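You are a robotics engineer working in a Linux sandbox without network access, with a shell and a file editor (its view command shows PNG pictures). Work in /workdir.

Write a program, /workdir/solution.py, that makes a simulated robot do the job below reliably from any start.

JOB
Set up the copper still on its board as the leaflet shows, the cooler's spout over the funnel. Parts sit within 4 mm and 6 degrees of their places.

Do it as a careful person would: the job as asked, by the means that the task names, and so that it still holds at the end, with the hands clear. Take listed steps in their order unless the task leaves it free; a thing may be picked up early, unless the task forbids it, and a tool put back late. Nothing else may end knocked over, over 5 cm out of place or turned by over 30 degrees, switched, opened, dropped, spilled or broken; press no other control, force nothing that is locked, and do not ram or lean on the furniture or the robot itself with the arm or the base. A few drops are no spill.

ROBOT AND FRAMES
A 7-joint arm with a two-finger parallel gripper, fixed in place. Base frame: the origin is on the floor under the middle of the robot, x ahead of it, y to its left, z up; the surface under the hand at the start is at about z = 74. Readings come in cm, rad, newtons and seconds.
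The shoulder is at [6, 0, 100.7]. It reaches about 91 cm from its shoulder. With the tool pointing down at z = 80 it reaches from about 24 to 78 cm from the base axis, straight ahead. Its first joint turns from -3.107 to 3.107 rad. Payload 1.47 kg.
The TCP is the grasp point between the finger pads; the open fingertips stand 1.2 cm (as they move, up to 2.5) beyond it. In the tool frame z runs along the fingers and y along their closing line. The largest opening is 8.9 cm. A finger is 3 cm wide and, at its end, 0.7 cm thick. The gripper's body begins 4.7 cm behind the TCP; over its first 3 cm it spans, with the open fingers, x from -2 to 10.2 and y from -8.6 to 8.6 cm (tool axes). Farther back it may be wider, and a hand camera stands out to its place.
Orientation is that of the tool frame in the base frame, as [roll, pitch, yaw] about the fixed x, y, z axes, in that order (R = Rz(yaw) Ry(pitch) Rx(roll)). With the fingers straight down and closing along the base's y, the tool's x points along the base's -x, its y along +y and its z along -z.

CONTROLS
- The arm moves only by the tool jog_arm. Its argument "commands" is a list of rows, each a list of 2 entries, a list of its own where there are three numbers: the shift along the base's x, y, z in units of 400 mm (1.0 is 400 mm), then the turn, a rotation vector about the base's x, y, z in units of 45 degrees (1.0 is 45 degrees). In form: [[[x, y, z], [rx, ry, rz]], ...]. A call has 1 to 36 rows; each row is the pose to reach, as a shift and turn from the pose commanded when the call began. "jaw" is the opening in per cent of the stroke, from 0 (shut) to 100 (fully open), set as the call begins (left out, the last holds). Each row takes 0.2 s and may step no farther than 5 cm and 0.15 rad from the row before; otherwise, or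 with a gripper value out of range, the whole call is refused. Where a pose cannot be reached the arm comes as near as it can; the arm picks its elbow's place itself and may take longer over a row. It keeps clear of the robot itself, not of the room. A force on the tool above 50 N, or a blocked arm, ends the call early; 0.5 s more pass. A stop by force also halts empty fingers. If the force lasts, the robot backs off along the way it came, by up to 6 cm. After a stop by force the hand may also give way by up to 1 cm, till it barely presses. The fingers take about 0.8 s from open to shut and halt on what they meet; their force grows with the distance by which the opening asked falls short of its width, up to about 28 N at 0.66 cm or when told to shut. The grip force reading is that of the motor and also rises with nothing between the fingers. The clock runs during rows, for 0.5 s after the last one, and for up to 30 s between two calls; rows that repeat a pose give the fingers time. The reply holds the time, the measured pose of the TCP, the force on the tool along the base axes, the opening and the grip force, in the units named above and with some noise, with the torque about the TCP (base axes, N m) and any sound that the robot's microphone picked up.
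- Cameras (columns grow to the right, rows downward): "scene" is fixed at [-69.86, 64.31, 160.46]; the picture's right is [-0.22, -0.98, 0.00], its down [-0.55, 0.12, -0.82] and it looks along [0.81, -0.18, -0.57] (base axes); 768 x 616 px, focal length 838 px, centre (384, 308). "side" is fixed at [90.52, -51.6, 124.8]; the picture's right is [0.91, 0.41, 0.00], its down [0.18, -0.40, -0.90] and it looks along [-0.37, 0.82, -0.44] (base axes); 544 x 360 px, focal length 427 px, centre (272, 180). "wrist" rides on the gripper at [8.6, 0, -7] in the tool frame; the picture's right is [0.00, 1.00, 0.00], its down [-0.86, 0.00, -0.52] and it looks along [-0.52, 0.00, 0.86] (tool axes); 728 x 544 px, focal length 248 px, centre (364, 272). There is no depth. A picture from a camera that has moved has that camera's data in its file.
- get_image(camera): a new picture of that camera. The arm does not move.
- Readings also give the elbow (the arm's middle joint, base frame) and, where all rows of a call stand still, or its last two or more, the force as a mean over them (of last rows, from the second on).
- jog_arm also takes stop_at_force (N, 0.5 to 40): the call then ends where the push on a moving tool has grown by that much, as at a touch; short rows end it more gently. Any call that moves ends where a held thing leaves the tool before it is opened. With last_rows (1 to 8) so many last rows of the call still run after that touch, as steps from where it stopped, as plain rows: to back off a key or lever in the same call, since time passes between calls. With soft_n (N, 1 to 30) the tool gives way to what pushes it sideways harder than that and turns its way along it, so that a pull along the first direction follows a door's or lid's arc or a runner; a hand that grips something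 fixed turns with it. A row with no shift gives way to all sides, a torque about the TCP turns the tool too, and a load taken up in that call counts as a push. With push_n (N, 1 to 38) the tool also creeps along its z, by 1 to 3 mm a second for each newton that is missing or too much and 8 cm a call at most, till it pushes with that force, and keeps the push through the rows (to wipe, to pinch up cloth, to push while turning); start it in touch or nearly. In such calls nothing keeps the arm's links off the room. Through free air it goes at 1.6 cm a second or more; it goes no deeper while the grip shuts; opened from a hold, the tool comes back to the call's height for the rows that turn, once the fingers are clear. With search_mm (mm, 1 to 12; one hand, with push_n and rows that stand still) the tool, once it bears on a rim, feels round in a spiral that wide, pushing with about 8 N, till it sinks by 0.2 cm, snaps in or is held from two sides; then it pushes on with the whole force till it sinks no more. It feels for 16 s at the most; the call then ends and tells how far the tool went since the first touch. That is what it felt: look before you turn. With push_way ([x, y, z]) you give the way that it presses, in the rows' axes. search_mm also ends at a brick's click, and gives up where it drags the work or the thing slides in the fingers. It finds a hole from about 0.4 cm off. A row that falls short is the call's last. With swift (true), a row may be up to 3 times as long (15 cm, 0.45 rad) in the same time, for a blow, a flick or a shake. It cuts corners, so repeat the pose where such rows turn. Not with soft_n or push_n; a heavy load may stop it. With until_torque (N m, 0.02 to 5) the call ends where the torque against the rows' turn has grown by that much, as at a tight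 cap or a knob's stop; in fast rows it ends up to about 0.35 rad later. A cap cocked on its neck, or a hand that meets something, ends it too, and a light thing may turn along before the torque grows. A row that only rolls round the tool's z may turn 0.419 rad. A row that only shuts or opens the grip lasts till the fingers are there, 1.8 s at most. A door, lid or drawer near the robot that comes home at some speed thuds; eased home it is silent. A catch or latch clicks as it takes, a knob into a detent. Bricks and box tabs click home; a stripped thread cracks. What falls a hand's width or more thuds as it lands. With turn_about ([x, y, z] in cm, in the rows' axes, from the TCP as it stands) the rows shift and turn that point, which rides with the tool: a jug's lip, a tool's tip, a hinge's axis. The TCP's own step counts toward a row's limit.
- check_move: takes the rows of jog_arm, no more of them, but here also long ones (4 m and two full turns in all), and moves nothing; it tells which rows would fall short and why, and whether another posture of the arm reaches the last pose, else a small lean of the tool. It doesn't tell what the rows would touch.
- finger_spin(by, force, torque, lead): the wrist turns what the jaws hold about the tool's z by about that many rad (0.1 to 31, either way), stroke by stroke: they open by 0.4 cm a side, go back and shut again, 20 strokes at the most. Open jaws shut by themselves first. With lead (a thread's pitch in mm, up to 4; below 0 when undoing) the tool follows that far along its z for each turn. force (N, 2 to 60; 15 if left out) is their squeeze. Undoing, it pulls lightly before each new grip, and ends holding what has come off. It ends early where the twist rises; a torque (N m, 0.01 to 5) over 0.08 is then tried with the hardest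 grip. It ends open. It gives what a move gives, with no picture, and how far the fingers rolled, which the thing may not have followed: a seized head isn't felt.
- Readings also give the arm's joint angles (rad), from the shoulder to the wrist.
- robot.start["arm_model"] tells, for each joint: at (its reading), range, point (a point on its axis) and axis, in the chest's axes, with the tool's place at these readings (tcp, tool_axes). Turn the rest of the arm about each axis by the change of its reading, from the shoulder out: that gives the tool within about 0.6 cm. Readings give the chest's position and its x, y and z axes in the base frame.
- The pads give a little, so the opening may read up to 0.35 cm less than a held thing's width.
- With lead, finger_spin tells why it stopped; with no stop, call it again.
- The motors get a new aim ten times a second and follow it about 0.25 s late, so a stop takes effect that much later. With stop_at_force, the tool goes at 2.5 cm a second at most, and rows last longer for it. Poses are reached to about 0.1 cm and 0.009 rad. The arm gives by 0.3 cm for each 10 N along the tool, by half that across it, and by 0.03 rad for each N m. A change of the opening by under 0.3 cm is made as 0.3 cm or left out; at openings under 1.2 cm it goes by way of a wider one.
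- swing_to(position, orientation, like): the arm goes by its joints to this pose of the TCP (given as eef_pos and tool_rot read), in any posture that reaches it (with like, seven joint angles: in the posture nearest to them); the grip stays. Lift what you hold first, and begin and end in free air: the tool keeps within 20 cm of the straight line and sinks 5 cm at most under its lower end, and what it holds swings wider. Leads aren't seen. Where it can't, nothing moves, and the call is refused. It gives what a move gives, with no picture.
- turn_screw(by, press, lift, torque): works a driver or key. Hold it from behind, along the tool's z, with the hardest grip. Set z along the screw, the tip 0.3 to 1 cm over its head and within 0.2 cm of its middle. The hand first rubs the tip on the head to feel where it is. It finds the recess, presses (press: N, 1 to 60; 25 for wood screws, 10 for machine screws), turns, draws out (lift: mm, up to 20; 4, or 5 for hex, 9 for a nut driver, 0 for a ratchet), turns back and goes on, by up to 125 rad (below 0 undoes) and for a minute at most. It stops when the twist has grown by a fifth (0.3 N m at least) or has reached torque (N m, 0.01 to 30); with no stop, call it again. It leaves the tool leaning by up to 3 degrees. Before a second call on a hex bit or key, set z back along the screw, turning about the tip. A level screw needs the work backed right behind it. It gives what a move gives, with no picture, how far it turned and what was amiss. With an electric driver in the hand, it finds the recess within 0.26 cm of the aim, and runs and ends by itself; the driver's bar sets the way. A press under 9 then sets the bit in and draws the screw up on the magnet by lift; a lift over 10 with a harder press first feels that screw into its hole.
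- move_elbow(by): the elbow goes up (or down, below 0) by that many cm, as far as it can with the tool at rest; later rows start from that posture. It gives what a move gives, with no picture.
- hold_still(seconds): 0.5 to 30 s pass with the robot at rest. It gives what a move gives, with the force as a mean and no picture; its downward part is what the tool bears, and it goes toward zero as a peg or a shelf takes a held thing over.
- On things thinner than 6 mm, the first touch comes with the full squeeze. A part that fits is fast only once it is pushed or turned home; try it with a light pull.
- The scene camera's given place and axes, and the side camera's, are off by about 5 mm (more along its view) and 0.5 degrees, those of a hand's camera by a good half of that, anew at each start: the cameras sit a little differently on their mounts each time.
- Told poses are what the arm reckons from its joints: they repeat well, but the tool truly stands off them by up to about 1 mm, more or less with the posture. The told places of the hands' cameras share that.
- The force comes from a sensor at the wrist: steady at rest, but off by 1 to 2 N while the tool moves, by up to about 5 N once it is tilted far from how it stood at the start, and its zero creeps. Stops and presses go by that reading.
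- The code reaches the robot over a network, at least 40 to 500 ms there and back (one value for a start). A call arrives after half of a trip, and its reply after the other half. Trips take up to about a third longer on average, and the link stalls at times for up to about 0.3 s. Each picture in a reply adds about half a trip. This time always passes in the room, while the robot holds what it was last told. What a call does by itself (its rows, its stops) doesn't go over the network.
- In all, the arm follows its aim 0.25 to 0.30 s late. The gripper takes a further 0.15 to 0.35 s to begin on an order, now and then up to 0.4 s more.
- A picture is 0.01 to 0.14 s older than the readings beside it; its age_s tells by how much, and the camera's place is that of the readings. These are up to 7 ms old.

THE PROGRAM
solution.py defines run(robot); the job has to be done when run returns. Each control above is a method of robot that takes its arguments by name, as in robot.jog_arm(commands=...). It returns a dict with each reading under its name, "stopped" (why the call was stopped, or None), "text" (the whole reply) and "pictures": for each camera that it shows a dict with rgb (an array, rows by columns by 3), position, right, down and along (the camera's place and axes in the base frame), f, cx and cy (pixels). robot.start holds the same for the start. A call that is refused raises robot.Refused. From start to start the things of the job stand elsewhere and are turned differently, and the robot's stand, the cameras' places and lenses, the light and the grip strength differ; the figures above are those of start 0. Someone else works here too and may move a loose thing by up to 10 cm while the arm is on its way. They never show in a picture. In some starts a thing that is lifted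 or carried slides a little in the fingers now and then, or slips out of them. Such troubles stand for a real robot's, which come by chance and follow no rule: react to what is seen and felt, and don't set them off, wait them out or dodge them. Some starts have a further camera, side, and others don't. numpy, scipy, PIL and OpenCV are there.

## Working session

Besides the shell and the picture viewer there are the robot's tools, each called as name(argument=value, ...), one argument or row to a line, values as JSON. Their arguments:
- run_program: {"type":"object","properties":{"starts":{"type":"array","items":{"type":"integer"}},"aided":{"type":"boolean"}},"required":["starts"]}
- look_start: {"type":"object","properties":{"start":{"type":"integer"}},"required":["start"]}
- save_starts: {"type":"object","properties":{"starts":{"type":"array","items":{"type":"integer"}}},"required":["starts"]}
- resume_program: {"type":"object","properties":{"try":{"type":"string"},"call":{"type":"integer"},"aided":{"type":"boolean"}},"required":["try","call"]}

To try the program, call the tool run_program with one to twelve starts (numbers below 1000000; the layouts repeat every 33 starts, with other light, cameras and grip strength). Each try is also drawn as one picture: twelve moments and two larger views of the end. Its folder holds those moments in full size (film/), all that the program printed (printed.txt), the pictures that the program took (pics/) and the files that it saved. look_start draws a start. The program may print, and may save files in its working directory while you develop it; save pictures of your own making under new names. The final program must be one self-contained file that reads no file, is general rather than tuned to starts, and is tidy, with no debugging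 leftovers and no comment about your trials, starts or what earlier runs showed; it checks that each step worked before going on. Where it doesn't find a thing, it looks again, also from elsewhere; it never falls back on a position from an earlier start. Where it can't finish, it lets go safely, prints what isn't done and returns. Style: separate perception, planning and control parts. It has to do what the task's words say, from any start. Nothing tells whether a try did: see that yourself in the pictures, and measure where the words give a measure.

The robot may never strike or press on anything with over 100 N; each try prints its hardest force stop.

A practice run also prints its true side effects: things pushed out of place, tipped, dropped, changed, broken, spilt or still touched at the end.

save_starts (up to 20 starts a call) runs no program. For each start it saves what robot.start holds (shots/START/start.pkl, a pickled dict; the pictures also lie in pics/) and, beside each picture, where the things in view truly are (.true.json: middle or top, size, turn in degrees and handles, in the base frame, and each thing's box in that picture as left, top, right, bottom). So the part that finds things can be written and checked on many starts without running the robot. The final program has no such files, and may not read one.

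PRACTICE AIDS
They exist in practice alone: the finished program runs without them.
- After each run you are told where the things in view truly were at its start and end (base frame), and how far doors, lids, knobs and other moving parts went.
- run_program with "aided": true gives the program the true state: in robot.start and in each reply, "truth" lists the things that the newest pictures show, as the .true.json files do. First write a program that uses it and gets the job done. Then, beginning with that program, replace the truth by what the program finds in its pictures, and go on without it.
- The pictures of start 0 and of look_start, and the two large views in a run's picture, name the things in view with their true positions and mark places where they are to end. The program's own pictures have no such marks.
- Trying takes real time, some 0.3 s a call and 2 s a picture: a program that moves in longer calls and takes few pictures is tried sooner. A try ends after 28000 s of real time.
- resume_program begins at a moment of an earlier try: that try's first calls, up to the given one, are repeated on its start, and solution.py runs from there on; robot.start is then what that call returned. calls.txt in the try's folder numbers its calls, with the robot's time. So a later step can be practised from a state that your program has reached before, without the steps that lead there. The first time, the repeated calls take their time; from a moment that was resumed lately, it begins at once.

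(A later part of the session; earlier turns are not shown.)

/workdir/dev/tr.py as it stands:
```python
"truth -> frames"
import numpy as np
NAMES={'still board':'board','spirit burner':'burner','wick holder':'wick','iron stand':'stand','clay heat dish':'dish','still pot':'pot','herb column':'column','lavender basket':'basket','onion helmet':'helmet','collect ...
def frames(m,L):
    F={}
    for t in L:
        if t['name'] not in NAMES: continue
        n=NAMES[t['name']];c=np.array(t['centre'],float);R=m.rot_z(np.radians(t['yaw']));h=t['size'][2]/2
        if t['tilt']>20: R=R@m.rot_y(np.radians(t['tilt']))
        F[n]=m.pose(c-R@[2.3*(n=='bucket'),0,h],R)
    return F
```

View /tmp/a.png

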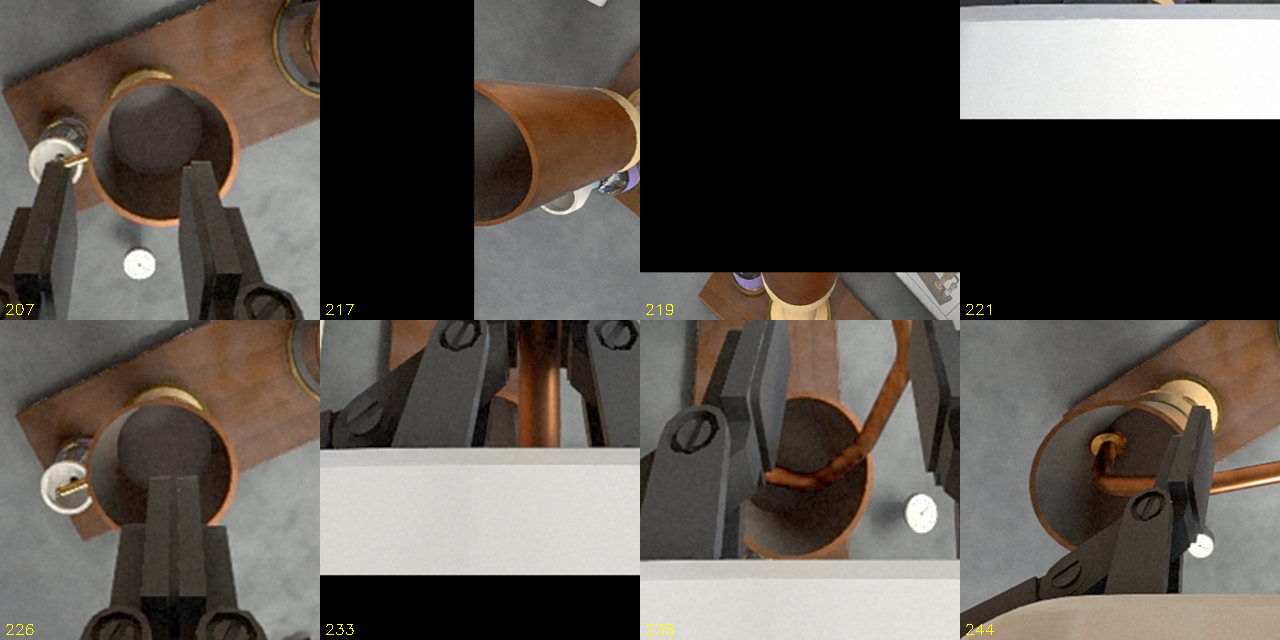

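```bash
cd /workdir; cat src/f_plan.py
```

```text
# ======================================================================================
# Planning
# ======================================================================================

MOST_SLANT = np.radians(80)
STAND_OFF = 7.0
LIFT = 3.0
ROUTE_MARGIN = 2.5
ROUTE_BANDS = ((0, 95), (30, 76), (30, 66), (30, 56), (30, 46), (42, 95), (42, 66), (52, 95), (52, 66))
LEAST_GAP = 0.28
FREE_HEIGHT = BENCH + 17


def gaps(things, points, horizon=3.0):
    """For each point, the distance to the bench or the nearest thing, up to `horizon`."""
    flat = points.reshape(-1, 3)
    nearest = np.minimum(flat[:, 2] - BENCH, horizon)
    low, high = flat.min(0) - horizon, flat.max(0) + horizon
    for name, frame in things.items():
        shape = SHAPES[name]
        middle = apply(frame, shape.middle)
        if np.linalg.norm(middle - np.clip(middle, low, high)) < shape.size:
            near = np.flatnonzero(((flat - middle) ** 2).sum(1) < (shape.size + horizon) ** 2)
            nearest[near] = np.minimum(nearest[near], shape.distance(apply(inverse(frame), flat[near])))
    return nearest.reshape(points.shape[:-1])


def finger_gap(things, tools, opening):
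    return gaps(things, apply_each(tools, pad_points(opening)), 1.2).min(-1)


def arm_gap(things, joints):
    """For each posture, how far the arm is from the things and from the mast behind its shoulder."""
    spheres, radii = arm_spheres(joints)
    mast = np.linalg.norm(spheres[..., :2] - MAST, axis=-1) - MAST_RADIUS
    return (np.minimum(gaps(things, spheres, 11.0), mast) - radii).min(1)


def robot_gap(things, tools, joints, opening, load=None):
    """For each pose, how far the hand, the arm and the load (points in the tool frame) are from everything."""
    points = finger_points(opening) if load is None else np.vstack([finger_points(opening), load])
    return np.min([gaps(things, apply_each(tools, points)).min(1),
                   gaps(things, apply_each(tools, BODY_POINTS), 3.4).min(1) - 0.3, arm_gap(things, joints)], axis=0)


def backed_off(tools, by):
    return shifted(tools, -by * tools[..., :3, 2])


def separation(a, b):
    """The distance and the angle between two poses."""
    return np.linalg.norm(a[:3, 3] - b[:3, 3]), np.linalg.norm(vector_of(b[:3, :3] @ a[:3, :3].T))


class Line:
    """A straight move of the tool."""

    def __init__(self, start, end):
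        self.start, self.end = start, end

    def at(self, share):
        turn = vector_of(self.end[:3, :3] @ self.start[:3, :3].T)
        place = self.start[:3, 3] * (1 - share) + self.end[:3, 3] * share
        return pose(place, rot_of(turn * share) @ self.start[:3, :3])

    def count(self, step, turn):
        """How many steps of at most this length and this turn the move takes."""
        marks = [self.at(share) for share in np.linspace(0, 1, 7)]
        parts = np.array([separation(a, b) for a, b in zip(marks, marks[1:])])
        return max(1, int(np.ceil(6 * (parts / [step, turn]).max())))

    def sampled(self, step=2.0, turn=0.12):
        return np.array([self.at(share) for share in np.linspace(0, 1, self.count(step, turn) + 1)])


class Sweep(Line):
    """A move that goes round the shoulder and keeps an upright load upright."""

    def __init__(self, start, end):
        super().__init__(start, end)
        self.polars = np.array([to_polar(start), to_polar(end)])

    def at(self, share):
        return from_polar([1 - share, share] @ self.polars)


def plan_line(things, start, end, joints, opening, least=LEAST_GAP / 2):
    """The joint angles at the end of a straight move, or None if the move is not free."""
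    tools = Line(start, end).sampled(1.2)
    track = joints_along(tools, joints)
    if track is None or robot_gap(things, tools, track, opening).min() < least:
        return None
    return track[-1]


def within_reach(start, end, joints):
    """The last pose on a straight move to which the arm can follow it."""
    marks = (Line(start, end).at(share) for share in np.linspace(1, 0.1, 10))
    return next((mark for mark in marks if joints_along(Line(start, mark).sampled(), joints) is not None), start)


def route_options(start, end, lowest):
    """Ways from one pose to another, the shortest first: up, across and down."""
    ends = np.array([to_polar(start), to_polar(end)])
    options = []
    for height in np.arange(max(ends[:, 2].min(), lowest), 126, 3.0):
        for near, far in ROUTE_BANDS:
            if 95 > far > ends[:, 1].max() or 30 < near < ends[:, 1].min():
                continue
            vias = [np.r_[p[0], np.clip(p[1], near, far), max(p[2], height), p[3:]] for p in ends]
            marks = [start, from_polar(vias[0]), from_polar(vias[1]), end]
            length = sum(separation(a, b)[0] for a, b in zip(marks, marks[1:]))
            options.append((length + 0.2 * height, marks))
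    for _, marks in sorted(options, key=lambda option: option[0]):
        yield [Sweep(a, b) for a, b in zip(marks, marks[1:]) if max(separation(a, b)) > 0.01]


def plan_route(things, start, end, joints, opening, load=None, lowest=0.0):
    """Free sweeps between two poses and the joint angles after them, or None."""
    ends = np.array([start, end])
    hand = np.vstack([finger_points(opening), BODY_POINTS] + ([] if load is None else [load]))
    end_gaps = robot_gap(things, ends, np.array([joints, usual_joints(ends[1:])[0][0]]), opening, load)
    if max(separation(start, end)) <= 0.01:
        return [], joints
    for legs in route_options(start, end, lowest):
        tools = np.vstack([leg.sampled() for leg in legs])
        away = np.linalg.norm(tools[:, None, :2, 3] - ends[:, :2, 3], axis=2)
        needed = np.minimum((end_gaps - 0.4 * np.abs(end_gaps) + 0.25 * away).min(1), ROUTE_MARGIN)
        if (gaps(things, apply_each(tools, hand)).min(1) < needed).any():
            continue
        track = joints_along(tools, joints)
        if track is not None and (robot_gap(things, tools, track, opening, load) >= needed).all():
            return legs, track[-1]
    return None


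def plan_straightening(things, tool, joints, opening, load=None):
    """Postures, short free ways apart, that bring the elbow up while the tool stays where it is."""
    postures = [joints]
    least = min(robot_gap(things, tool[None], joints[None], opening, load)[0] - 0.5, 1.5)
    while abs(postures[-1][2]) > 0.15 and least > 0.4:
        guess = postures[-1] - np.clip(postures[-1], -0.25, 0.25) * (np.arange(7) == 2)
        posture, reached = solve_joints(tool[None], guess[None], 16, np.arange(7) != 2)
        track = np.linspace(postures[-1], posture[0], 5)
        if (not reached[0] or np.abs(track[-1] - track[0]).max() > 0.7 or abs(track[-1, 4]) > max(1.3, abs(track[0, 4]))
                or robot_gap(things, forward(track)[0], track, opening, load).min() < least):
            break
        postures.append(posture[0])
    return postures[1:]


def plan_unwinding(things, goal, joints, opening, load=None):
    """Postures on the joints' straight way to the usual posture at a pose; none if that way is not free."""
    track = np.linspace(joints, usual_joints(goal[None])[0][0], 41)
    return track[4::4] if robot_gap(things, forward(track)[0], track, opening, load).min() > ROUTE_MARGIN else []


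def open_width(grip, spare):
    return min(grip.width + 2 * spare, FULL_OPENING)


def attitudes(grip, ends, turns):
    """The tool's possible orientations on a part that goes between two poses, each with a cost, the best first."""
    downs = [-(frame @ turns)[:, 2, :3] for frame in ends]
    found = []
    for tilt in grip.tilts:
        for roll in grip.rolls:
            for flip in (0, np.pi) if grip.fold < SPINS or grip.pinch else (0,):
                rotation = rot_of(np.multiply(grip.roll_axis, roll)) @ rot_y(-tilt) @ DOWN @ rot_z(flip)
                slants = [np.arccos(np.clip((down @ grip.axes @ rotation[:, 2]).max(), -1, 1)) for down in downs]
                cost = (abs(tilt) * (2.2 if grip.pinch else 1.2) + max(0.0, -rotation[2, 0])
                        + 1.5 * abs(roll - grip.rolls[0]))
                if max(slants) < MOST_SLANT:
                    found.append((0.8 * np.hypot(*slants) if any(map(is_tipped, ends)) else cost, rotation))
    return sorted(found, key=lambda attitude: attitude[0])


def grasps_at(step, rotation):
    """The tool poses on a part that have this orientation, with a cost for a poor hold, the best first."""
    grip, tip = step.grip, fingertip(step.grip.width)
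    band = np.linspace(*grip.band, 16)
    spots = grid(steps(grip.offset, 0.5), np.arange(0.1, 2.3, 0.15))
    grasps = poses(band.mean(0) - np.c_[spots[:, 0], 0 * spots[:, 0], tip - spots[:, 1]] @ rotation.T, rotation)
    sinks = np.arange(0, 2.01, 0.1)
    local = ((band - sinks[:, None, None] * UP)[None] - grasps[:, None, None, :3, 3]) @ rotation
    borne = (np.abs(local[..., 0]) < PAD_HALF_WIDTH - 0.1) & (local[..., 2] < tip - 0.1) & (local[..., 2] > tip - 3.0)
    length = borne[:, 0].mean(1) * np.linalg.norm(band[-1] - band[0])
    depth = borne.any(2).mean(1)
    cost = 1.5 * np.maximum(0, 1 - length / 1.2) + 1.5 * (1 - depth) + 0.15 * np.abs(spots[:, 0]) + 0.02 * spots[:, 1]
    free = length > 0.3
    fingers = finger_points(grip.width)
    hand = np.vstack([fingers + np.sign(fingers) * [0, 0.6 if grip.pinch else 0.2, 0],
                      finger_points(open_width(grip, 0.9)), BODY_POINTS])
    grasps = pose(rotation=grip.axes) @ grasps
    free &= SHAPES[step.part].distance(apply_each(grasps, hand)).min(1) > 0.13
    order = [index for index in np.argsort(cost) if free[index]]
    return grasps[order], cost[order]


def posture_costs(things, tools, rise, grip):
    """For each tool pose: how awkward it is to get there, to rise and to back off; infinite where it cannot."""
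    marks = np.vstack([tools, backed_off(tools, STAND_OFF), shifted(tools, rise * UP)])
    joints, reached = usual_joints(marks)
    cost = (0.12 * np.abs(joints[:, 6]) + 0.25 * np.abs(joints[:, 4]) + 0.6 * np.maximum(0, np.abs(joints[:, 6]) - 2.0)
            + 2.0 * np.maximum(0, 0.85 + 3 * grip.sag - joints[:, 3]) + 2.0 * np.maximum(0, joints[:, 3] - 2.9))
    reached &= np.abs([to_polar(tool)[3] for tool in marks]) < 2.9
    gap = np.minimum(gaps(things, apply_each(marks, BODY_POINTS)).min(1) - 0.3, arm_gap(things, joints))
    gap = np.minimum(gap, gaps(things, apply_each(marks, link_points(open_width(grip, 0.5)))).min(1) + 0.7)
    cost += 0.5 * np.maximum(0, 2.0 - gap)
    return np.where(reached & (gap > 0.3), cost, np.inf).reshape(3, -1).max(0)


def crowding_costs(things, tools, grip):
    """A cost for fingers that come close to other things; infinite where they would touch."""
    gap = np.minimum(finger_gap(things, tools, grip.width), finger_gap(things, tools, open_width(grip, 0.5)))
    room = finger_gap(things, tools, open_width(grip, 0.9))
    return np.where(gap > LEAST_GAP, 0.25 * (2.4 - gap - room) + 2.0 * np.maximum(0, 0.45 - gap), np.inf)


def shunning_costs(tools, shunned):
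    """A cost for tool poses like those in which the hand was blocked, whichever way round it was."""
    costs = np.zeros(len(tools))
    for other in shunned:
        alike = np.abs(tools[:, :3, 1] @ other[:3, 1]) * (tools[:, :3, 2] @ other[:3, 2])
        costs += 10 * np.maximum(0, alike - 0.8) * (np.linalg.norm(tools[:, :3, 3] - other[:3, 3], axis=1) < 3)
    return costs


@dataclass
class Transfer:
    """How a part is moved: the tool's poses where it is taken and where it is let go."""
    step: Step
    pick: np.ndarray
    place: np.ndarray
    grasp: np.ndarray
    opening: float = 0.0
    route: list = None

    @property
    def goal(self):
        return self.place @ inverse(self.grasp)

    def regrasp(self, grasp):
        self.place, self.grasp = self.goal @ grasp, grasp


def lift_of(step, things):
    """How far the part is raised straight up when it is taken."""
    home = STEP_OF[step.part]
    seated = np.linalg.norm(things[step.part][:2, 3] - apply(things['board'], home.place)[:2]) < 4
    return home.rise if seated else LIFT


def transfer_options(step, things):
    """Pairs of a way to take the part and a way to set it down, the best first."""
    grip, others = step.grip, without(things, step.part)
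    ends = ((things[step.part], lift_of(step, things)), (seat_of(step, things), step.rise))
    turns = poses(np.zeros((grip.spins, 3)), [rot_z(a) for a in 2 * np.pi * np.arange(grip.spins) / grip.spins])
    index = np.arange(grip.spins)
    matching = np.where((index[:, None] - index) * grip.fold % grip.spins == 0, 0, np.inf)
    options = []
    for base_cost, rotation in attitudes(grip, [frame for frame, _ in ends], turns):
        while options and options[0][0] < base_cost + 1.0:
            yield options.pop(0)[1]
        grasps, hold_costs = grasps_at(step, rotation)
        if not len(grasps):
            continue
        sides = []
        for frame, height in ends:
            tools = frame @ turns @ grasps[:, None]
            costs = posture_costs(others, tools[0], height, grip) + shunning_costs(tools[0], step.shunned)
            costs = np.tile(costs, (len(grasps), 1))
            usable = np.isfinite(costs[0])
            if not usable.any():
                break
            costs[:, usable] += crowding_costs(others, tools[:, usable], grip)
            sides.append((tools, costs))
        else:
            (picks, pick_costs), (places, place_costs) = sides
            total = base_cost + hold_costs[:, None, None] + pick_costs[:, :, None] + place_costs[:, None] + matching
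            for _ in range(6):
                g, i, j = np.unravel_index(np.argmin(total), total.shape)
                if np.isfinite(total[g, i, j]):
                    options.append((total[g, i, j], Transfer(step, picks[g, i], places[g, j], turns[i] @ grasps[g])))
                    total[:, i] += 0.3
                    total[:, :, j] += 0.3
                    total[:, i, j] = np.inf
            options.sort(key=lambda option: option[0])
    yield from (option[1] for option in options)


def load_points(part, grasp):
    return apply(inverse(grasp), SHAPES[part].skin(1.3)[0])


def widest_opening(things, tool, grip):
    """As wide an opening as the things around the fingers leave room for."""
    tools = np.array([backed_off(tool, by) for by in (0, 1.5, 3)])
    widths = [open_width(grip, spare) for spare in ((0.45,) if grip.deeper else (1.2, 0.9, 0.7, 0.5))]
    room = [min(gaps(things, apply_each(tools, finger_points(width))).min(), 0.6) for width in widths]
    return next(width for width, gap in zip(widths, room) if gap >= max(room) - 0.1)


def can_set_down(transfer, things, tool, joints):
    """Whether the held part can be carried from this pose to its place, and let go there."""
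    step = transfer.step
    hover = shifted(transfer.place, step.rise * UP)
    way = plan_route(things, tool, hover, joints, step.grip.width, load_points(step.part, transfer.grasp))
    at = way if way is None else plan_line(things, hover, transfer.place, way[1], step.grip.width)
    clear = backed_off(transfer.place, STAND_OFF)
    return at is not None and plan_line(things, transfer.place, clear, at, open_width(step.grip, 0.5)) is not None


def plan_transfer(step, things, tool, joints, tries=40):
    """The best transfer of which every move is free, or None."""
    others = without(things, step.part)
    for transfer, _ in zip(transfer_options(step, things), range(tries)):
        transfer.opening = widest_opening(others, transfer.pick, step.grip)
        ready, lifted = backed_off(transfer.pick, STAND_OFF), shifted(transfer.pick, lift_of(step, things) * UP)
        way = plan_route(things, tool, ready, joints, transfer.opening, lowest=FREE_HEIGHT)
        if way is None:
            continue
        transfer.route, at = way
        at = plan_line(others, ready, transfer.pick, at, transfer.opening)
        at = at if at is None else plan_line(others, transfer.pick, lifted, at, step.grip.width)
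        if at is not None and can_set_down(transfer, others, lifted, at):
            return transfer
    return None


def built_before(step, things):
    """Where the things will be when it is this step's turn."""
    earlier = STEPS[:STEPS.index(STEP_OF[step.part])]
    return {**things, **{other.part: things['board'] @ pose(other.place) for other in earlier}}


def first_of(options):
    return next(filter(None, options), None)


def free_spots(part, things, bench, near, tipped=False):
    """Poses on the bench with room for a part round them, the handiest first; the pipe stands only in its cradle."""
    if part == 'pipe' and not tipped:
        return [things['cradle']] if 'cradle' in things else []
    size = min(SHAPES[part].size, 8.0)
    places = grid(*[middle + steps(64, 2.0) for middle in SHOULDER[:2]], [BENCH])
    distance = np.linalg.norm(places[:, :2] - SHOULDER[:2], axis=1)
    places = places[(distance > 32) & (distance < 62) & (depth_in(bench, places) > 0.7 * size)]
    taken = np.vstack([apply(frame, SHAPES[name].skin(2.0)[0]) for name, frame in things.items()])
    room = np.array([np.linalg.norm(taken[:, :2] - place[:2], axis=1).min() for place in places]) - size
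    places, room = places[room > 1.5], room[room > 1.5]
    merit = np.minimum(room, 8) - 0.1 * np.linalg.norm(places[:, :2] - near[:2], axis=1)
    return [pose(places[index]) for index in best_apart(places, merit, 3, 12)]


def aside_poses(part, things, bench, rest):
    """Poses on free spots for a part that rests like this; if it lies, with its top not away from the robot."""
    shape, tipped = SHAPES[part], is_tipped(rest)
    others = without(things, part, *['cradle'] * (part == 'pipe' and not tipped))
    for spot in free_spots(part, things, bench, things[part][:3, 3], tipped):
        if tipped:
            yaws = heading(SHOULDER - spot[:3, 3]) - heading(rest[:3, 2]) + np.array([0, 0.8, -0.8, 1.5, -1.5])
        else:
            yaws = np.arange(6 if part == 'bucket' else 1) * np.pi / 3
        for yaw in yaws:
            goal = pose(rotation=rot_z(yaw)) @ rest
            goal = spot @ shifted(goal, -apply(goal, shape.middle) * [1, 1, 0] * tipped)
            if gaps(others, apply(goal, shape.skin(1.0)[0]) + 1.2 * UP).min() > 0.8:
                yield goal


def plan_aside(holders, things, bench, tool, joints, helps, rest=np.eye(4)):
    """A transfer that sets a part aside so that `helps` holds for the things afterwards, or None.

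    `holders` are the part's step with each of the grips that may be used.
    """
    part = holders[0].part
    transfers = (first_of(plan_transfer(holder.aside(goal), things, tool, joints, 12) for holder in holders)
                 for goal in aside_poses(part, things, bench, rest))
    return first_of(transfer for transfer in islice(filter(None, transfers), 4)
                    if helps({**things, part: transfer.goal}))


def poised_over(part, things):
    """A tool pose high over a part, and its joint angles."""
    tool = from_polar([heading(things[part][:3, 3] - SHOULDER), 40, BENCH + 42, 0, 0, 0])
    return tool, usual_joints(tool[None])[0][0]


def can_do(step, things):
    """Whether a step could be done with the things standing like this."""
    return plan_transfer(step, things, *poised_over(step.part, things), 20) is not None


def holders_of(step, things):
    """The step with each grip by which the fingers can get at its part, narrowed to the tilts at which they can."""
    frame, holders = things[step.part], []
    for grip in (step.grip, *step.spares * is_tipped(frame)):
        tilts = [tilt for tilt in grip.tilts
                 if first_of(transfer_options(replace(step, grip=replace(grip, tilts=[tilt])).aside(frame), things))]
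        holders += [replace(step, grip=replace(grip, tilts=tilts))] * bool(tilts)
    return holders


def ways_to_rest(part, frame):
    """The rests in which a part that now has this pose may be set aside, the most upright first."""
    as_it_lies = [laid(part, frame[:3, :3])] * (has_yaw(part) and is_tipped(frame))
    others = sorted(rests_of(part), key=lean_of) + [laid(part, rot_x(np.pi / 2))]
    return [np.eye(4)] + as_it_lies + others * (part != 'pipe')


def plan_progress(step, things, bench, tool, joints, leeway=0.4):
    """The transfer that does a step; else the first of a few that set the part aside, to be taken anew.

    The first may leave it leaning more than now by `leeway`; each further one has to bring it nearer to upright.
    """
    transfer, lean = plan_transfer(step, things, tool, joints), lean_of(things[step.part])
    holders = holders_of(step, things) if transfer is None and lean + leeway > 0 else []
    if not holders:
        return transfer

    def helps(later):
        return plan_progress(step, later, bench, *poised_over(step.part, later), -0.15) is not None

    spares = [holder for holder in holders if holder.grip.band is not step.grip.band]
    rests = [rest for rest in ways_to_rest(step.part, things[step.part])
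             if lean - 2.2 < lean_of(rest) < min(lean + leeway, 2.6)]
    return (first_of(plan_transfer(spare, things, tool, joints) for spare in spares)
            or first_of(plan_aside(holders, things, bench, tool, joints, helps, rest) for rest in rests))


def plan_next(step, things, bench, tool, joints):
    """A transfer that brings a step nearer, if need be by clearing a neighbour away; or None."""
    transfer = plan_progress(step, things, bench, tool, joints)
    place = things[step.part][:3, 3]
    loose = {other.part: np.linalg.norm(things[other.part][:3, 3] - place) - SHAPES[other.part].size
             for other in steps_left(things) if other.part != step.part and other.part in things}
    near = [name for name in sorted(loose, key=loose.get) if loose[name] < 12][:4]
    for group in [[name] for name in near] + [near[:count] for count in range(2, len(near) + 1)]:
        def helps(later):
            return plan_progress(step, without(later, *group[1:]), bench, *poised_over(step.part, later)) is not None

        if transfer is None and helps(without(things, group[0])):
            transfer = plan_aside([STEP_OF[group[0]]], things, bench, tool, joints, helps)
    return transfer


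def plan_early(step, things, bench, tool, joints):
    """A transfer that fetches a part now if the still, as it grows, would bar the way to it; else None."""
    def in_reach(now):
        return can_do(step, built_before(step, now))

    far = np.linalg.norm(things[step.part][:2, 3] - SHOULDER[:2]) > 60
    return plan_aside([step], things, bench, tool, joints, in_reach) if far and not in_reach(things) else None


def plan_set_down(transfer, things, bench, tool, joints):
    """A transfer that leaves the part in the hand on a free spot, or None."""
    step, grasp = transfer.step, transfer.grasp
    for spot in free_spots(step.part, things, bench, tool[:3, 3]):
        yaws = [0] if step.part == 'pipe' else steps(np.pi, np.pi / 8)
        goals = np.array([turned(spot, rot_z(yaw), spot[:3, 3]) for yaw in yaws])
        costs = posture_costs(things, goals @ grasp, LIFT, step.grip) + crowding_costs(things, goals @ grasp, step.grip)
        for index in np.argsort(costs)[:3]:
            option = Transfer(step.aside(goals[index]), transfer.pick, goals[index] @ grasp, grasp)
            if np.isfinite(costs[index]) and can_set_down(option, things, tool, joints):
                return option
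    return None


def view_at(bearing, distance, height, twist, lean):
    """A polar pose in which the hand leans only about its closing line."""
    return np.array([bearing, distance, height, twist, 0, lean])


def survey_views(bearing, side):
    """Polar poses from which the camera sees the whole bench, round the board's bearing."""
    rows = [(-0.6, 57, 104, 0, -0.55), (0, 57, 104, 0, -0.55), (0.6, 57, 104, 0, -0.55), (0.65, 35, 102, 0, -0.4),
            (0, 33, 102, 0, -0.4), (-0.65, 35, 102, 0, -0.4), (0, 48, 97, -1.9, -0.1), (0, 48, 97, 1.9, -0.1)]
    return [view_at(bearing + side * offset, distance, height, side * twist, lean)
            for offset, distance, height, twist, lean in rows]


def other_views(bearing):
    """Polar poses that look at the bench from elsewhere and from nearer."""
    inner = ((-1.1, 0), (-0.65, 1.2), (-0.2, -1.2), (0.2, 1.2), (0.65, -1.2), (1.1, 0))
    return ([view_at(bearing + offset, 34, 95, twist, -0.3) for offset, twist in inner]
            + [view_at(bearing + offset, 62, 102, 0, -0.5) for offset in (1.0, 0.3, -0.3, -1.0)])


def views_of(place, height=19.0):
    """Polar poses that look at one place from three sides."""
    bearing, distance = heading(place - SHOULDER), np.linalg.norm(place[:2] - SHOULDER[:2])
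    top = place[2] + height
    if distance > 64:
        far = min((distance - 64) / 24, 1.0)
        return [view_at(bearing + side * 0.16, 65 + 8 * far, top + 1, -side * 0.6, -0.38 - 0.22 * far)
                for side in (0, 1, -1)]
    return [view_at(bearing, max(distance + 2, 31), top, twist, -0.35) for twist in (0, 1.5, -1.5)]


def plan_view(things, view, tool, joints, opening, load=None):
    """A way to a polar pose, or to the nearest free one above it or farther out; None if there is none."""
    shifts = grid(np.arange(0, 25, 3.0), np.arange(0, 13, 3.0)).tolist()
    for rise, out in sorted(shifts, key=lambda shift: shift[0] + 1.4 * shift[1]):
        goal = from_polar(view + [0, out, rise, 0, 0, 0.025 * out * np.cos(view[3])])
        posture, reached = usual_joints(goal[None])
        if reached[0] and robot_gap(things, goal[None], posture, opening, load)[0] > 2.9:
            way = plan_route(things, tool, goal, joints, opening, load, FREE_HEIGHT)
            if way is not None:
                return way[0]
    return None
```

```bash
cd /workdir; cat src/c_hand.py; cat dev/extra.py dev/cfg.py dev/resume.py dev/hooks.py; cat build.sh
```

```text
# ======================================================================================
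# The robot
# ======================================================================================

FULL_OPENING = 8.88
PAD_HALF_WIDTH = 1.5
PAD_LENGTH = 3.6
LINK_LENGTH = 5.5
LINK_PIVOT = np.array([3.5, -9.1])
DOWN = np.diag([1.0, -1.0, -1.0])

SHOULDER = np.array([6.0, 0.0, 100.7])
LINKS = np.array([[0, 0, 0], [0, 0, 0], [0, 0, 29.3], [5.25, 0, 0], [-7.75, 0, 34.25], [0, 0, 0], [-7.6, 0, 9.7]])
FLANGE_TO_TCP = 15.0
JOINT_LOW = np.array([-2.95, -1.9, -2.9, 0.56, -2.9, -1.55, -2.95])
JOINT_HIGH = np.array([2.95, 1.95, 2.9, 3.1, 2.9, 3.0, 2.95])
MOST_TWIST = np.array([1.4, 2.0])
MAST = np.array([-10.0, 17.0])
MAST_RADIUS = 2.3


def link_angle(opening):
    """How far from the tool's z the links stand on which the fingers swing."""
    return float(np.arcsin((opening / 2 - 0.9) / LINK_LENGTH))


def fingertip(opening):
    """How far beyond the TCP the fingers end."""
    return LINK_LENGTH * np.cos(link_angle(opening)) - 3.0


def prism(half_width, outline):
    """The corners of a plate whose outline is given in the tool's y and z."""
    return np.array([(x, y, z) for x in (-half_width, half_width) for y, z in outline])


def finger_outlines(opening):
    """One finger and its links, as seen along the tool's x."""
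    y, z, angle = opening / 2, fingertip(opening), link_angle(opening)
    knuckle = [LINK_PIVOT + radius * np.array([np.sin(angle + bulge), np.cos(angle + bulge)])
               for radius, bulge in ((5.6, 0.465), (4.4, 0.65))]
    return ([(y, z), (y + 0.7, z), (y + 1.25, z - PAD_LENGTH), (y, z - PAD_LENGTH)],
            [(y - 0.1, z - PAD_LENGTH), (y + 1.7, z - 3.7), *knuckle, (4.2, -9.5), (1.0, -7.0),
             (max(y - 1.2, 0), z - 4.8)])


def finger_solids(opening):
    """Both fingers and their links, each solid as a set of corners."""
    return [prism(PAD_HALF_WIDTH, outline) * [1, side, 1] for side in (-1, 1) for outline in finger_outlines(opening)]


def on_both_sides(outline, spacing, xs):
    points = [(x, y, z) for x in xs for y, z in along_outline(outline, spacing)]
    return np.vstack([points, np.multiply(points, [1, -1, 1])])


def pad_points(opening):
    """Points on the surface of the fingers' ends, in the tool frame."""
    return on_both_sides(finger_outlines(opening)[0], 0.95, (-1.5, -0.5, 0.5, 1.5))


def link_points(opening):
    return on_both_sides(finger_outlines(opening)[1], 1.6, (-1.5, 0, 1.5))


def finger_points(opening):
    return np.vstack([pad_points(opening), link_points(opening)])


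def box_points(low, high, spacing=1.6):
    points = grid(*[np.linspace(a, b, int(np.ceil((b - a) / spacing)) + 1) for a, b in zip(low, high)])
    return points[(np.isclose(points, low) | np.isclose(points, high)).any(1)]


BODY_POINTS = np.vstack([
    box_points((-2.6, -5.1, -10), (2.6, 5.1, -4.7), 1.8), box_points((-5.7, -2, -12), (-3, 2, -8), 2.0),
    box_points((7.5, -1.5, -10), (10.9, 1.5, -5.8), 1.7), box_points((4, -1.5, -13), (8, 1.5, -10), 3.0)])


def forward(joints):
    """For rows of joint angles: the tool's pose, and a point on and the axis of each joint."""
    rotation = np.tile(np.eye(3), (len(joints), 1, 1))
    place = np.tile(SHOULDER, (len(joints), 1))
    points, axes = [], []
    for index, link in enumerate(LINKS):
        place = place + rotation @ link
        a, b, about = (2, 0, 1) if index % 2 else (0, 1, 2)
        cos, sin = np.cos(joints[:, index, None]), np.sin(joints[:, index, None])
        first, second = rotation[:, :, a].copy(), rotation[:, :, b].copy()
        rotation[:, :, a], rotation[:, :, b] = cos * first + sin * second, cos * second - sin * first
        points.append(place)
        axes.append(rotation[:, :, about].copy())
    tools = poses(place + FLANGE_TO_TCP * rotation[:, :, 2], rotation * [-1, -1, 1])
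    return tools, np.stack(points, 1), np.stack(axes, 1)


def arm_spheres(joints):
    """Spheres that enclose the arm behind the gripper: their middles for each row, and their radii."""
    _, points, axes = forward(joints)
    elbow, wrist, flange = points[:, 3], points[:, 5], points[:, 6]
    spheres = [(flange + along * axes[:, 6], 4.6) for along in (3, -1, -5, -9)]
    spheres += [(wrist + aside * axes[:, 5], 5.2) for aside in (-4.5, 0, 4.5)]
    spheres += [(wrist - back * axes[:, 4] + aside * axes[:, 5], 5.0) for back in (6, 12) for aside in (-3, 3)]
    spheres += [(wrist - back * axes[:, 4], 5.2) for back in (17, 22, 27)]
    spheres += [(elbow + aside * axes[:, 3], 7.2) for aside in (-5.5, 0)]
    spheres += [((elbow + wrist - 27 * axes[:, 4]) / 2, 7.0), ((elbow + 2 * points[:, 2] + SHOULDER) / 4, 7.5)]
    return np.stack([s[0] for s in spheres], 1), np.array([s[1] for s in spheres])


def solve_joints(tools, joints, rounds, ease=np.ones(7)):
    """Moves rows of joint angles toward the tool poses by least squares; also tells which got there."""
    low, high = np.minimum(JOINT_LOW, joints), np.maximum(JOINT_HIGH, joints)
    for remaining in range(rounds, -1, -1):
        now, points, axes = forward(joints)
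        turn = vector_of(tools[:, :3, :3] @ now[:, :3, :3].swapaxes(1, 2))
        error = np.c_[(tools[:, :3, 3] - now[:, :3, 3]) / 30, turn]
        reached = np.linalg.norm(error, axis=1) < 0.003
        if reached.all() or not remaining:
            return joints, reached
        motion = np.concatenate([np.cross(axes, now[:, None, :3, 3] - points) / 30, axes], 2) * ease[:, None]
        damped = motion.swapaxes(1, 2) @ motion + 0.002 * np.eye(6)
        step = (motion @ np.linalg.solve(damped, error[..., None]))[..., 0] * ease
        joints = np.clip(joints + step / np.maximum(1, np.abs(step).max(1, keepdims=True) / 0.4), low, high)


def usual_joints(tools):
    """Joint angles for the tool poses with the elbow up; also tells which poses are in reach."""
    offset = tools[:, :3, 3] - 12 * tools[:, :3, 2] - SHOULDER
    joints = np.tile([0, 0.3, 0, 1.6, 0, 1.1, 0], (len(tools), 1))
    joints[:, 0] = np.arctan2(offset[:, 1], offset[:, 0])
    rest = forward(joints)[0][:, :3, :3].swapaxes(1, 2) @ tools[:, :3, :3]
    joints[:, 6] = np.arctan2(rest[:, 1, 0] - rest[:, 0, 1], rest[:, 0, 0] + rest[:, 1, 1])
    return solve_joints(tools, np.clip(joints, JOINT_LOW, JOINT_HIGH), 24, np.array([1, 1, 0.25, 1, 1, 1, 1]))


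def joints_along(tools, start):
    """The joint angles with which the arm follows a path; None where it cannot, or would twist itself up."""
    track = [np.asarray(start, float)[None]]
    limits = np.maximum(MOST_TWIST, np.abs(track[0][0, [2, 4]]) + 0.1)
    for tool in tools[1:]:
        bent = np.where(np.arange(7) == 3, np.maximum(track[-1], JOINT_LOW), track[-1])
        joints, reached = solve_joints(tool[None], bent, 12)
        if not reached[0] or np.abs(joints - track[-1]).max() > 0.5 or (np.abs(joints[0, [2, 4]]) > limits).any():
            return None
        track.append(joints)
    return np.vstack(track)


def to_polar(tool):
    """A tool pose as seen from the shoulder: bearing, distance, height, twist and two angles of lean."""
    offset = tool[:3, 3] - SHOULDER
    attitude = rot_z(-heading(offset)) @ tool[:3, :3] @ DOWN
    lean = rotation_between(UP, attitude[:, 2])
    twist = yaw_of(lean.T @ attitude)
    return np.r_[heading(offset), np.hypot(*offset[:2]), tool[2, 3], twist, (rot_z(-twist) @ vector_of(lean))[:2]]


def from_polar(polar):
    bearing, distance, height, twist, *lean = polar
    place = np.r_[SHOULDER[:2] + distance * np.array([np.cos(bearing), np.sin(bearing)]), height]
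    return pose(place, rot_z(bearing + twist) @ rot_of([*lean, 0]) @ DOWN)
# STOP_AFTER / DROPS (start-independent list of (part, height)) test hooks
_ns=Job._next_step
if 'STOP_AFTER' in globals():
    Job._next_step=lambda j:(lambda s:s if s and STEPS.index(s)<=STEPS.index(STEP_OF[STOP_AFTER]) else None)(_ns(j));Job._inspect=lambda j:None
if 'DROPS' in globals():
    _dl=Mover._deliver;_rng=np.random.default_rng();_todo=None
    def _dl2(s):
        global _todo
        if _todo is None: _todo=list(DROPS[int(os.getcwd().split('start')[-1])%len(DROPS)])
        tr=s.transfer;n=tr.step.part
        if n in _todo and tr.step.spot is None:
            _todo.remove(n);a=s.arm
            way=plan_route(s.others,a.tool,shifted(tr.place,tr.step.rise*UP),a.joints,a.opening,load_points(n,tr.grasp))
            T=[leg.at(x) for leg in way[0] for x in eased(leg.count(3.2,.11))];k=min(int(_rng.integers(4,10)),len(T)-3)
            a.jog(T[:k-2]);a.jog(T[k-2:k+2],min(a.opening+1.2,8.8));a.set_opening(0)
            print('DROP',n,'from',(T[k]@inverse(tr.grasp))[:3,3]);raise Setback('test drop')
        _dl(s)
    Mover._deliver=_dl2
if 'QUICK' in globals():
    _pl=Job._plan
    def _pl2(j,planner,step):
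        t=time.time();r=_pl(j,planner,step)
        if time.time()-t>15: _p('  planned %ds'%(time.time()-t))
        if r is None and planner is plan_next:
            j.fails=getattr(j,'fails',0)+1
            if j.fails>=QUICK or time.time()-t>60: print('NO PLAN',step.part,j.watch.things[step.part][:3,3],np.degrees(lean_of(j.watch.things[step.part])));j.lookout.photo();raise SystemExit
        return r
    Job._plan=_pl2
    _jr=Job.run
    def _jr2(j):
        try: _jr(j)
        except SystemExit: pass
    Job.run=_jr2
if 'TOPPLE' in globals():
    _dl3=Mover._deliver;_done=[]
    def _dl4(s):
        tr=s.transfer;a=s.arm;w=s.watch
        if tr.step.part=='pipe' and not _done:
            _done.append(1);seat=seat_of(tr.step,w.things);side=-np.sign(seat[:3,1]@(seat[:3,3]-SHOULDER))*TOPPLE;rng=np.random.default_rng()
            for spot in free_spots('pipe',w.things,w.bench,a.tool[:3,3],True):
                for yaw in rng.uniform(0,7,8):
                    g=spot@pose([0,0,.5])@pose(rotation=rot_z(yaw))@laid('pipe',rot_x(side*.35)@rot_y(-.29));T=shifted(g@tr.grasp,4*UP)
                    way=plan_route(s.others,a.tool,T,a.joints,a.opening,load_points('pipe',tr.grasp)) if abs(to_polar(T)[3])<2.5 else None
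                    if way:
                        a.glide(way[0],3.2,.11);a.move_to(g@tr.grasp);a.set_opening(5);a.move_to(backed_off(a.tool,7));a.set_opening(0);raise Setback('test topple')
        _dl3(s)
    Mover._deliver=_dl4
QUICK=3
# needs RESUME=(run,pic) defined before; optional STOP_AFTER, SEARCH
_run0=run
def run(robot):
    R=_glob.glob('/workdir/runs/%s*'%RESUME[0])[0];p=pickle.load(open(R+'/p%03d.pkl'%RESUME[1],'rb'));s0=pickle.load(open(R+'/start.pkl','rb'))
    robot.start['pictures']=s0['pictures'];_truth(s0.get('truth'))
    D.job=j=Job(_Robot(robot));w=j.watch;w.mount.nominal=p['nominal'];w.mount.error=p['mount'];w.things=dict(p['things']);w.certainty=dict.fromkeys(w.things,1.0)
    w.bench=p['bench'];w.field=p.get('field',p['bench']);j.unchecked=[];j.lookout.bearing=heading(w.things['board'][:3,3]-SHOULDER)
    w.forget(*globals().get('FORGET',()))
    if 'STOP_AFTER' in globals():
        f=j._next_step;j._next_step=lambda:(lambda s:s if s and STEPS.index(s)<=STEPS.index(STEP_OF[STOP_AFTER]) else None)(f());j._inspect=lambda:None
    if 'SEARCH' in globals(): j.lookout.search(np.array(SEARCH))
    j.run();print('real %ds'%(time.time()-D.t0))
import glob as _glob


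# ---- dev hooks ----
import sys,os,pickle,time
sys.path.insert(0,'/workdir/dev')
import tr as _tr
np.set_printoptions(suppress=True,linewidth=200,precision=2)
class _M: pass
_m=_M();_m.rot_z,_m.rot_y,_m.pose=rot_z,rot_y,pose
D=_M();D.truth={};D.raw={};D.n=0;D.calls=0;D.t0=time.time();D.job=None;D.log=open('log.txt','w',buffering=1);D.depth=0
def _p(*a): print(*a,file=D.log)
_print=print
def print(*a,**k):
    e=sys.exc_info()[1]
    if e is not None and not isinstance(e,(Setback,SystemExit)) and 'file' not in k: import traceback;_print('EXC',traceback.format_exc()[-700:]);traceback.print_exc(file=D.log)
    if 'file' not in k: _print('!!',*a,'[call %d pic %d]'%(D.calls,D.n),file=D.log);_print(*a,'[call %d pic %d]'%(D.calls,D.n))
    else: _print(*a,**k)
def _truth(L):
    if L:
        D.truth.update(_tr.frames(_m,L));D.raw.update({_tr.NAMES.get(t['name'],t['name']):t for t in L})
def _err(name,frame):
    if name not in D.raw or frame is None: return ''
    t=D.raw[name];c=apply(frame,[2.3*(name=='bucket'),0,t['size'][2]/2])
    return 'err %s lean %.1f/%s'%(c-t['centre'],np.degrees(lean_of(frame)),t['tilt'])+(' dyaw %.1f'%np.degrees(wrap(yaw_of(frame)-np.radians(t['yaw']),np.pi/2 if name=='stand' else 2*np.pi)) if has_yaw(name) else '')
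class _Robot:
    def __init__(s,r): s.r=r;s.start=r.start;s.Refused=r.Refused;_truth(r.start.get('truth'));pickle.dump(r.start,open('start.pkl','wb'))
    def __getattr__(s,k):
        f=getattr(s.r,k)
        def g(**kw):
            D.calls+=1
            o=f(**kw);_truth(o.get('truth'))
            if k=='get_image':
                a=D.job.arm;p=dict(o['pictures'][kw['camera']]);p.update(nominal=D.job.watch.mount.nominal,tcp=a.tool[:3,3],R=a.tool[:3,:3],q=a.joints,opening=a.opening,truth=o.get('truth'),things=dict(D.job.watch.things),mount=D.job.watch.mount.error.copy(),call=D.calls,bench=D.job.watch.bench,field=D.job.watch.field,transfer=None if D.job.mover.transfer is None else (D.job.mover.transfer.step.part,D.job.mover.grasp))
                p['rgb']=cv2.imencode('.png',p['rgb'])[1]
                pickle.dump(p,open('p%03d.pkl'%D.n,'wb'));_p(' [pic %d call %d %ds]'%(D.n,D.calls,time.time()-D.t0));D.n+=1
            elif o['stopped'] or k!='jog_arm' or 'short' in o['text'] or 'jaw' in kw or 'stop_at_force' in kw or 'heard' in o['text'] or 'sound' in o['text']:
                _p('  call',D.calls,k,{a:round(b,1) for a,b in kw.items() if a in('jaw','stop_at_force')},'->',np.array(o['eef_pos']),'F',np.array(o['force']),'open',o['opening'],o['grasp_force'],(o['stopped'] or '')[:60],*(['q',np.array(o['joint angles'])] if 'stop_at_force' not in kw else []),*[l for l in o['text'].split('\n') if 'sound' in l or 'heard' in l or 'short' in l])
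            return o
        return g
def _wrapfit(name):
    f=getattr(Watch,name)
    def g(s,what,*a,**k):
        n=getattr(what,'part',what);before=s.things.get(n);t=time.time();r=f(s,what,*a,**k)
        if name=='in_hand': before=s.things[n]
        if name=='at_seat': before=a[0]
        if r is None or (name=='check' and r.score>.5): return r
        mv='' if before is None or r.frame is None else 'moved %s %.1fdeg'%(r.frame[:3,3]-before[:3,3],np.degrees(separation(r.frame,before)[1]))
        _p('  %s %s sc %.2f sup %.2f n %d'%(name,n,r.score,r.support,r.count),mv,_err(n,r.frame),*(('at',r.frame[:3,3],'%.0fs'%(time.time()-t)) if name=='_sight' and r.frame is not None else ()));return r
    setattr(Watch,name,g)
for _n in('follow','in_hand','settle','at_seat','check','_sight'): _wrapfit(_n)
_fa=Watch.find_all
def _fa2(s,*a):
    _fa(s,*a);_p('mount',s.mount.error[:3],np.degrees(s.mount.error[3:]),'missing',s.missing)
Watch.find_all=_fa2
_mv=Mover.move
def _mv2(s,r):
    st=r.step;_p('== %s%s call %d %ds'%(st.part,' ASIDE' if st.spot is not None else '',D.calls,time.time()-D.t0),'tilt %.0f'%np.degrees(np.arccos(-r.grasp[2,2])),to_polar(r.pick),to_polar(r.place),'q3 %.1f'%s.arm.joints[2])
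    if st.spot is not None: print('aside',st.part)
    _mv(s,r)
Mover.move=_mv2
_fd=Mover._feel_down
def _fd2(s,pl):
    r=_fd(s,pl);_p('  touch short %.2f'%r,(s.arm.tool-pl)[:3,3])
    if r>=SEATED: print('jam',s.transfer.step.part,'%.2f'%r)
    return r
Mover._feel_down=_fd2
_cp=Lookout.check_placed
def _cp2(s,step,seat):
    _cp(s,step,seat);n=step.part
    _p('  PLACED',n,'misfit %.2f'%misfit(step,s.watch.things),apply(inverse(s.watch.things['board']),s.watch.things[n][:3,3])-step.place,*(('TRUE',apply(inverse(D.truth['board']),D.truth[n][:3,3])-step.place,D.raw[n]['tilt']) if n in D.truth and 'board' in D.truth else ()))
    if misfit(step,s.watch.things)>1: print('misfit',n,'%.2f'%misfit(step,s.watch.things))
Lookout.check_placed=_cp2
def run(robot):
    D.job=Job(_Robot(robot));D.job.run();print('real %ds'%(time.time()-D.t0))
#!/bin/bash
# usage: build.sh [extra dev files...]
cd /workdir; cat src/[a-z]_*.py "$@" > solution.py; python3 -m py_compile solution.py && rm -rf __pycache__
```

```bash
cd /workdir; cp -r src dev/src_bak10
ls -d runs/029* runs/030* | tr '\n' ' '; cat dev/ov.py dev/t22.py dev/show.py; du -sh runs; df -h . | tail -1
```

```text
runs/029_start330 runs/029_start331 runs/029_start336 runs/029_start337 runs/029_start338 runs/029_start340 runs/029_start343 runs/029_start344 runs/030_start345 runs/030_start346 runs/030_start349 runs/030_start350 runs/030_start351 runs/030_start352 runs/030_start358 runs/030_start359 runs/030_start361 runs/030_start369 import sys;sys.path.insert(0,'/workdir/dev')
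from g import *
from crops import virt,gamma
import cv2
def loadsrc(*names):
    ns={'__name__':'main'}
    import types
    m=types.ModuleType('main');sys.modules['main']=m
    for n in names: exec(compile(open(f'/workdir/src/{n}.py').read(),n,'exec'),m.__dict__)
    return m
def overlay(m,p,shape,frame,half=None,N=480,c=None):
    c=m.apply(frame,shape.middle) if c is None else c
    q=virt(p,c,half or shape.size*1.05,N);im=gamma(q['rgb'],0.7).copy()
    P,_=shape.outline(m.apply(m.inverse(frame),p['position']),shape.size/22)
    for u,v in proj(q,m.apply(frame,P)): cv2.circle(im,(int(u*16),int(v*16)),14,(0,255,0),-1,cv2.LINE_AA,4)
    return im
def sheet(ims,cols,path='/tmp/a.png'):
    ims=list(ims)
    while len(ims)%cols: ims.append(ims[0]*0)
    Image.fromarray(np.vstack([np.hstack(ims[i:i+cols]) for i in range(0,len(ims),cols)])).save(path)
from clean import *
import show,t23,tr
show.m=m
r=Run('028_start255');w=r.w;st=m.STEP_OF['flask'];w.things=m.built_before(st,w.things);seat=m.seat_of(st,w.things);w.things['flask']=seat
def rep(tag,w,seat,P):
    f=w.fit('flask',seat,P,.4,.08);s0=f.support;v=w.vouch('flask',f,P,True);a=w.at_seat('flask',seat,P);w.things['flask']=seat;c=w.check('flask',P)
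    print(tag,'%.2f vouched %.2f col %.2f'%(s0,v.support,v.colour),f.frame[:3,3]-seat[:3,3],'at_seat %.2f'%a.score,a.frame[:3,3]-seat[:3,3],'%.1f'%np.degrees(m.lean_of(a.frame)),'check',c and '%.2f'%c.score)
for ks in ([165],[168],[170],[172],[199],[165,168,170,172],[188,190,194],[309],[311],[313],[309,311,313],r.ids[1:9]): rep(ks,w,seat,[r.pic(k,4.8) for k in ks])
for kind,R,k in t23.data:
    if kind=='at_seat':
        p=show.load(R,k);w.things=dict(p['things']);rep((R[-8:],k),w,m.seat_of(st,w.things),[show.picture(p)])
"usage: show.py RUN pic[:name[:half]] ...  (name -> zoom + overlay of believed pose)"
import sys;sys.path.insert(0,'/workdir/dev')
from ov import *
import tr
m=loadsrc('a_head','b_shapes','c_hand','d_see','e_find')
def load(run,k):
    run=run if '/' in run else glob.glob(f'/workdir/runs/{run}*')[0]
    p=pickle.load(open(f'{run}/p{k:03d}.pkl','rb'));p['rgb']=cv2.imdecode(p['rgb'],1);return p
def picture(p,err=None):
    mt=m.Mount(p['nominal'] if 'nominal' in p else m.inverse(m.pose(p['tcp'],p['R']))@m.camera_pose(p));mt.error=p['mount'] if err is None else err
    return m.Picture(p,mt,m.pose(p['tcp'],p['R']) if p['rgb'].shape[0]==544 else None,p['opening'])
def zoom(P,name,fr,half=None,N=420,others=()):
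    sh=m.SHAPES[name];c=m.apply(fr,sh.middle);uv=P.project(c[None])[0]
    h=(half or sh.size*1.15)*P.focal/((c-P.eye)@P.frame[:3,2]);s=N/2/h
    A=np.array([[s,0,N/2-s*uv[0]],[0,s,N/2-s*uv[1]]])
    im=gamma(cv2.warpAffine(P.rgb,A,(N,N),flags=cv2.INTER_CUBIC),.7).copy()
    pts,nr=m.visible_edges(P,sh,fr,others);off,st=m.match_edges(P,pts,nr,2)
    for (u,v),o,t in zip(P.project(pts)@A[:,:2].T+A[:,2],off,st): cv2.circle(im,(int(u*16),int(v*16)),17,(0,255,0) if t>.3 and abs(o)<1 else (255,0,255),-1,cv2.LINE_AA,4)
    return im
if __name__=='__main__':
    ims=[]
    for a in sys.argv[2:]:
        a=a.split(':');p=load(sys.argv[1],int(a[0]));P=picture(p)
        if len(a)==1: im=np.zeros((420,420,3),np.uint8);im[:314]=gamma(cv2.resize(P.rgb,(420,314),interpolation=cv2.INTER_AREA),.8)
        else:
            n=a[1].rstrip('!')
            if a[1].endswith('!'): fr=m.shifted(tr.frames(m,p['truth'])[n],[0,0,0])
            else:
                try: fr=load(sys.argv[1],int(a[0])+1)['things'][n]
                except FileNotFoundError: fr=p['things'][n]
            im=zoom(P,n,fr,float(a[2]) if len(a)>2 else None)
        cv2.putText(im,':'.join(a),(4,412),0,.5,(255,255,0));ims.append(im)
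    sheet(ims,min(4,len(ims)))
5.6G	runs
/dev/vda        252G  7.4G   74G  10% /
```

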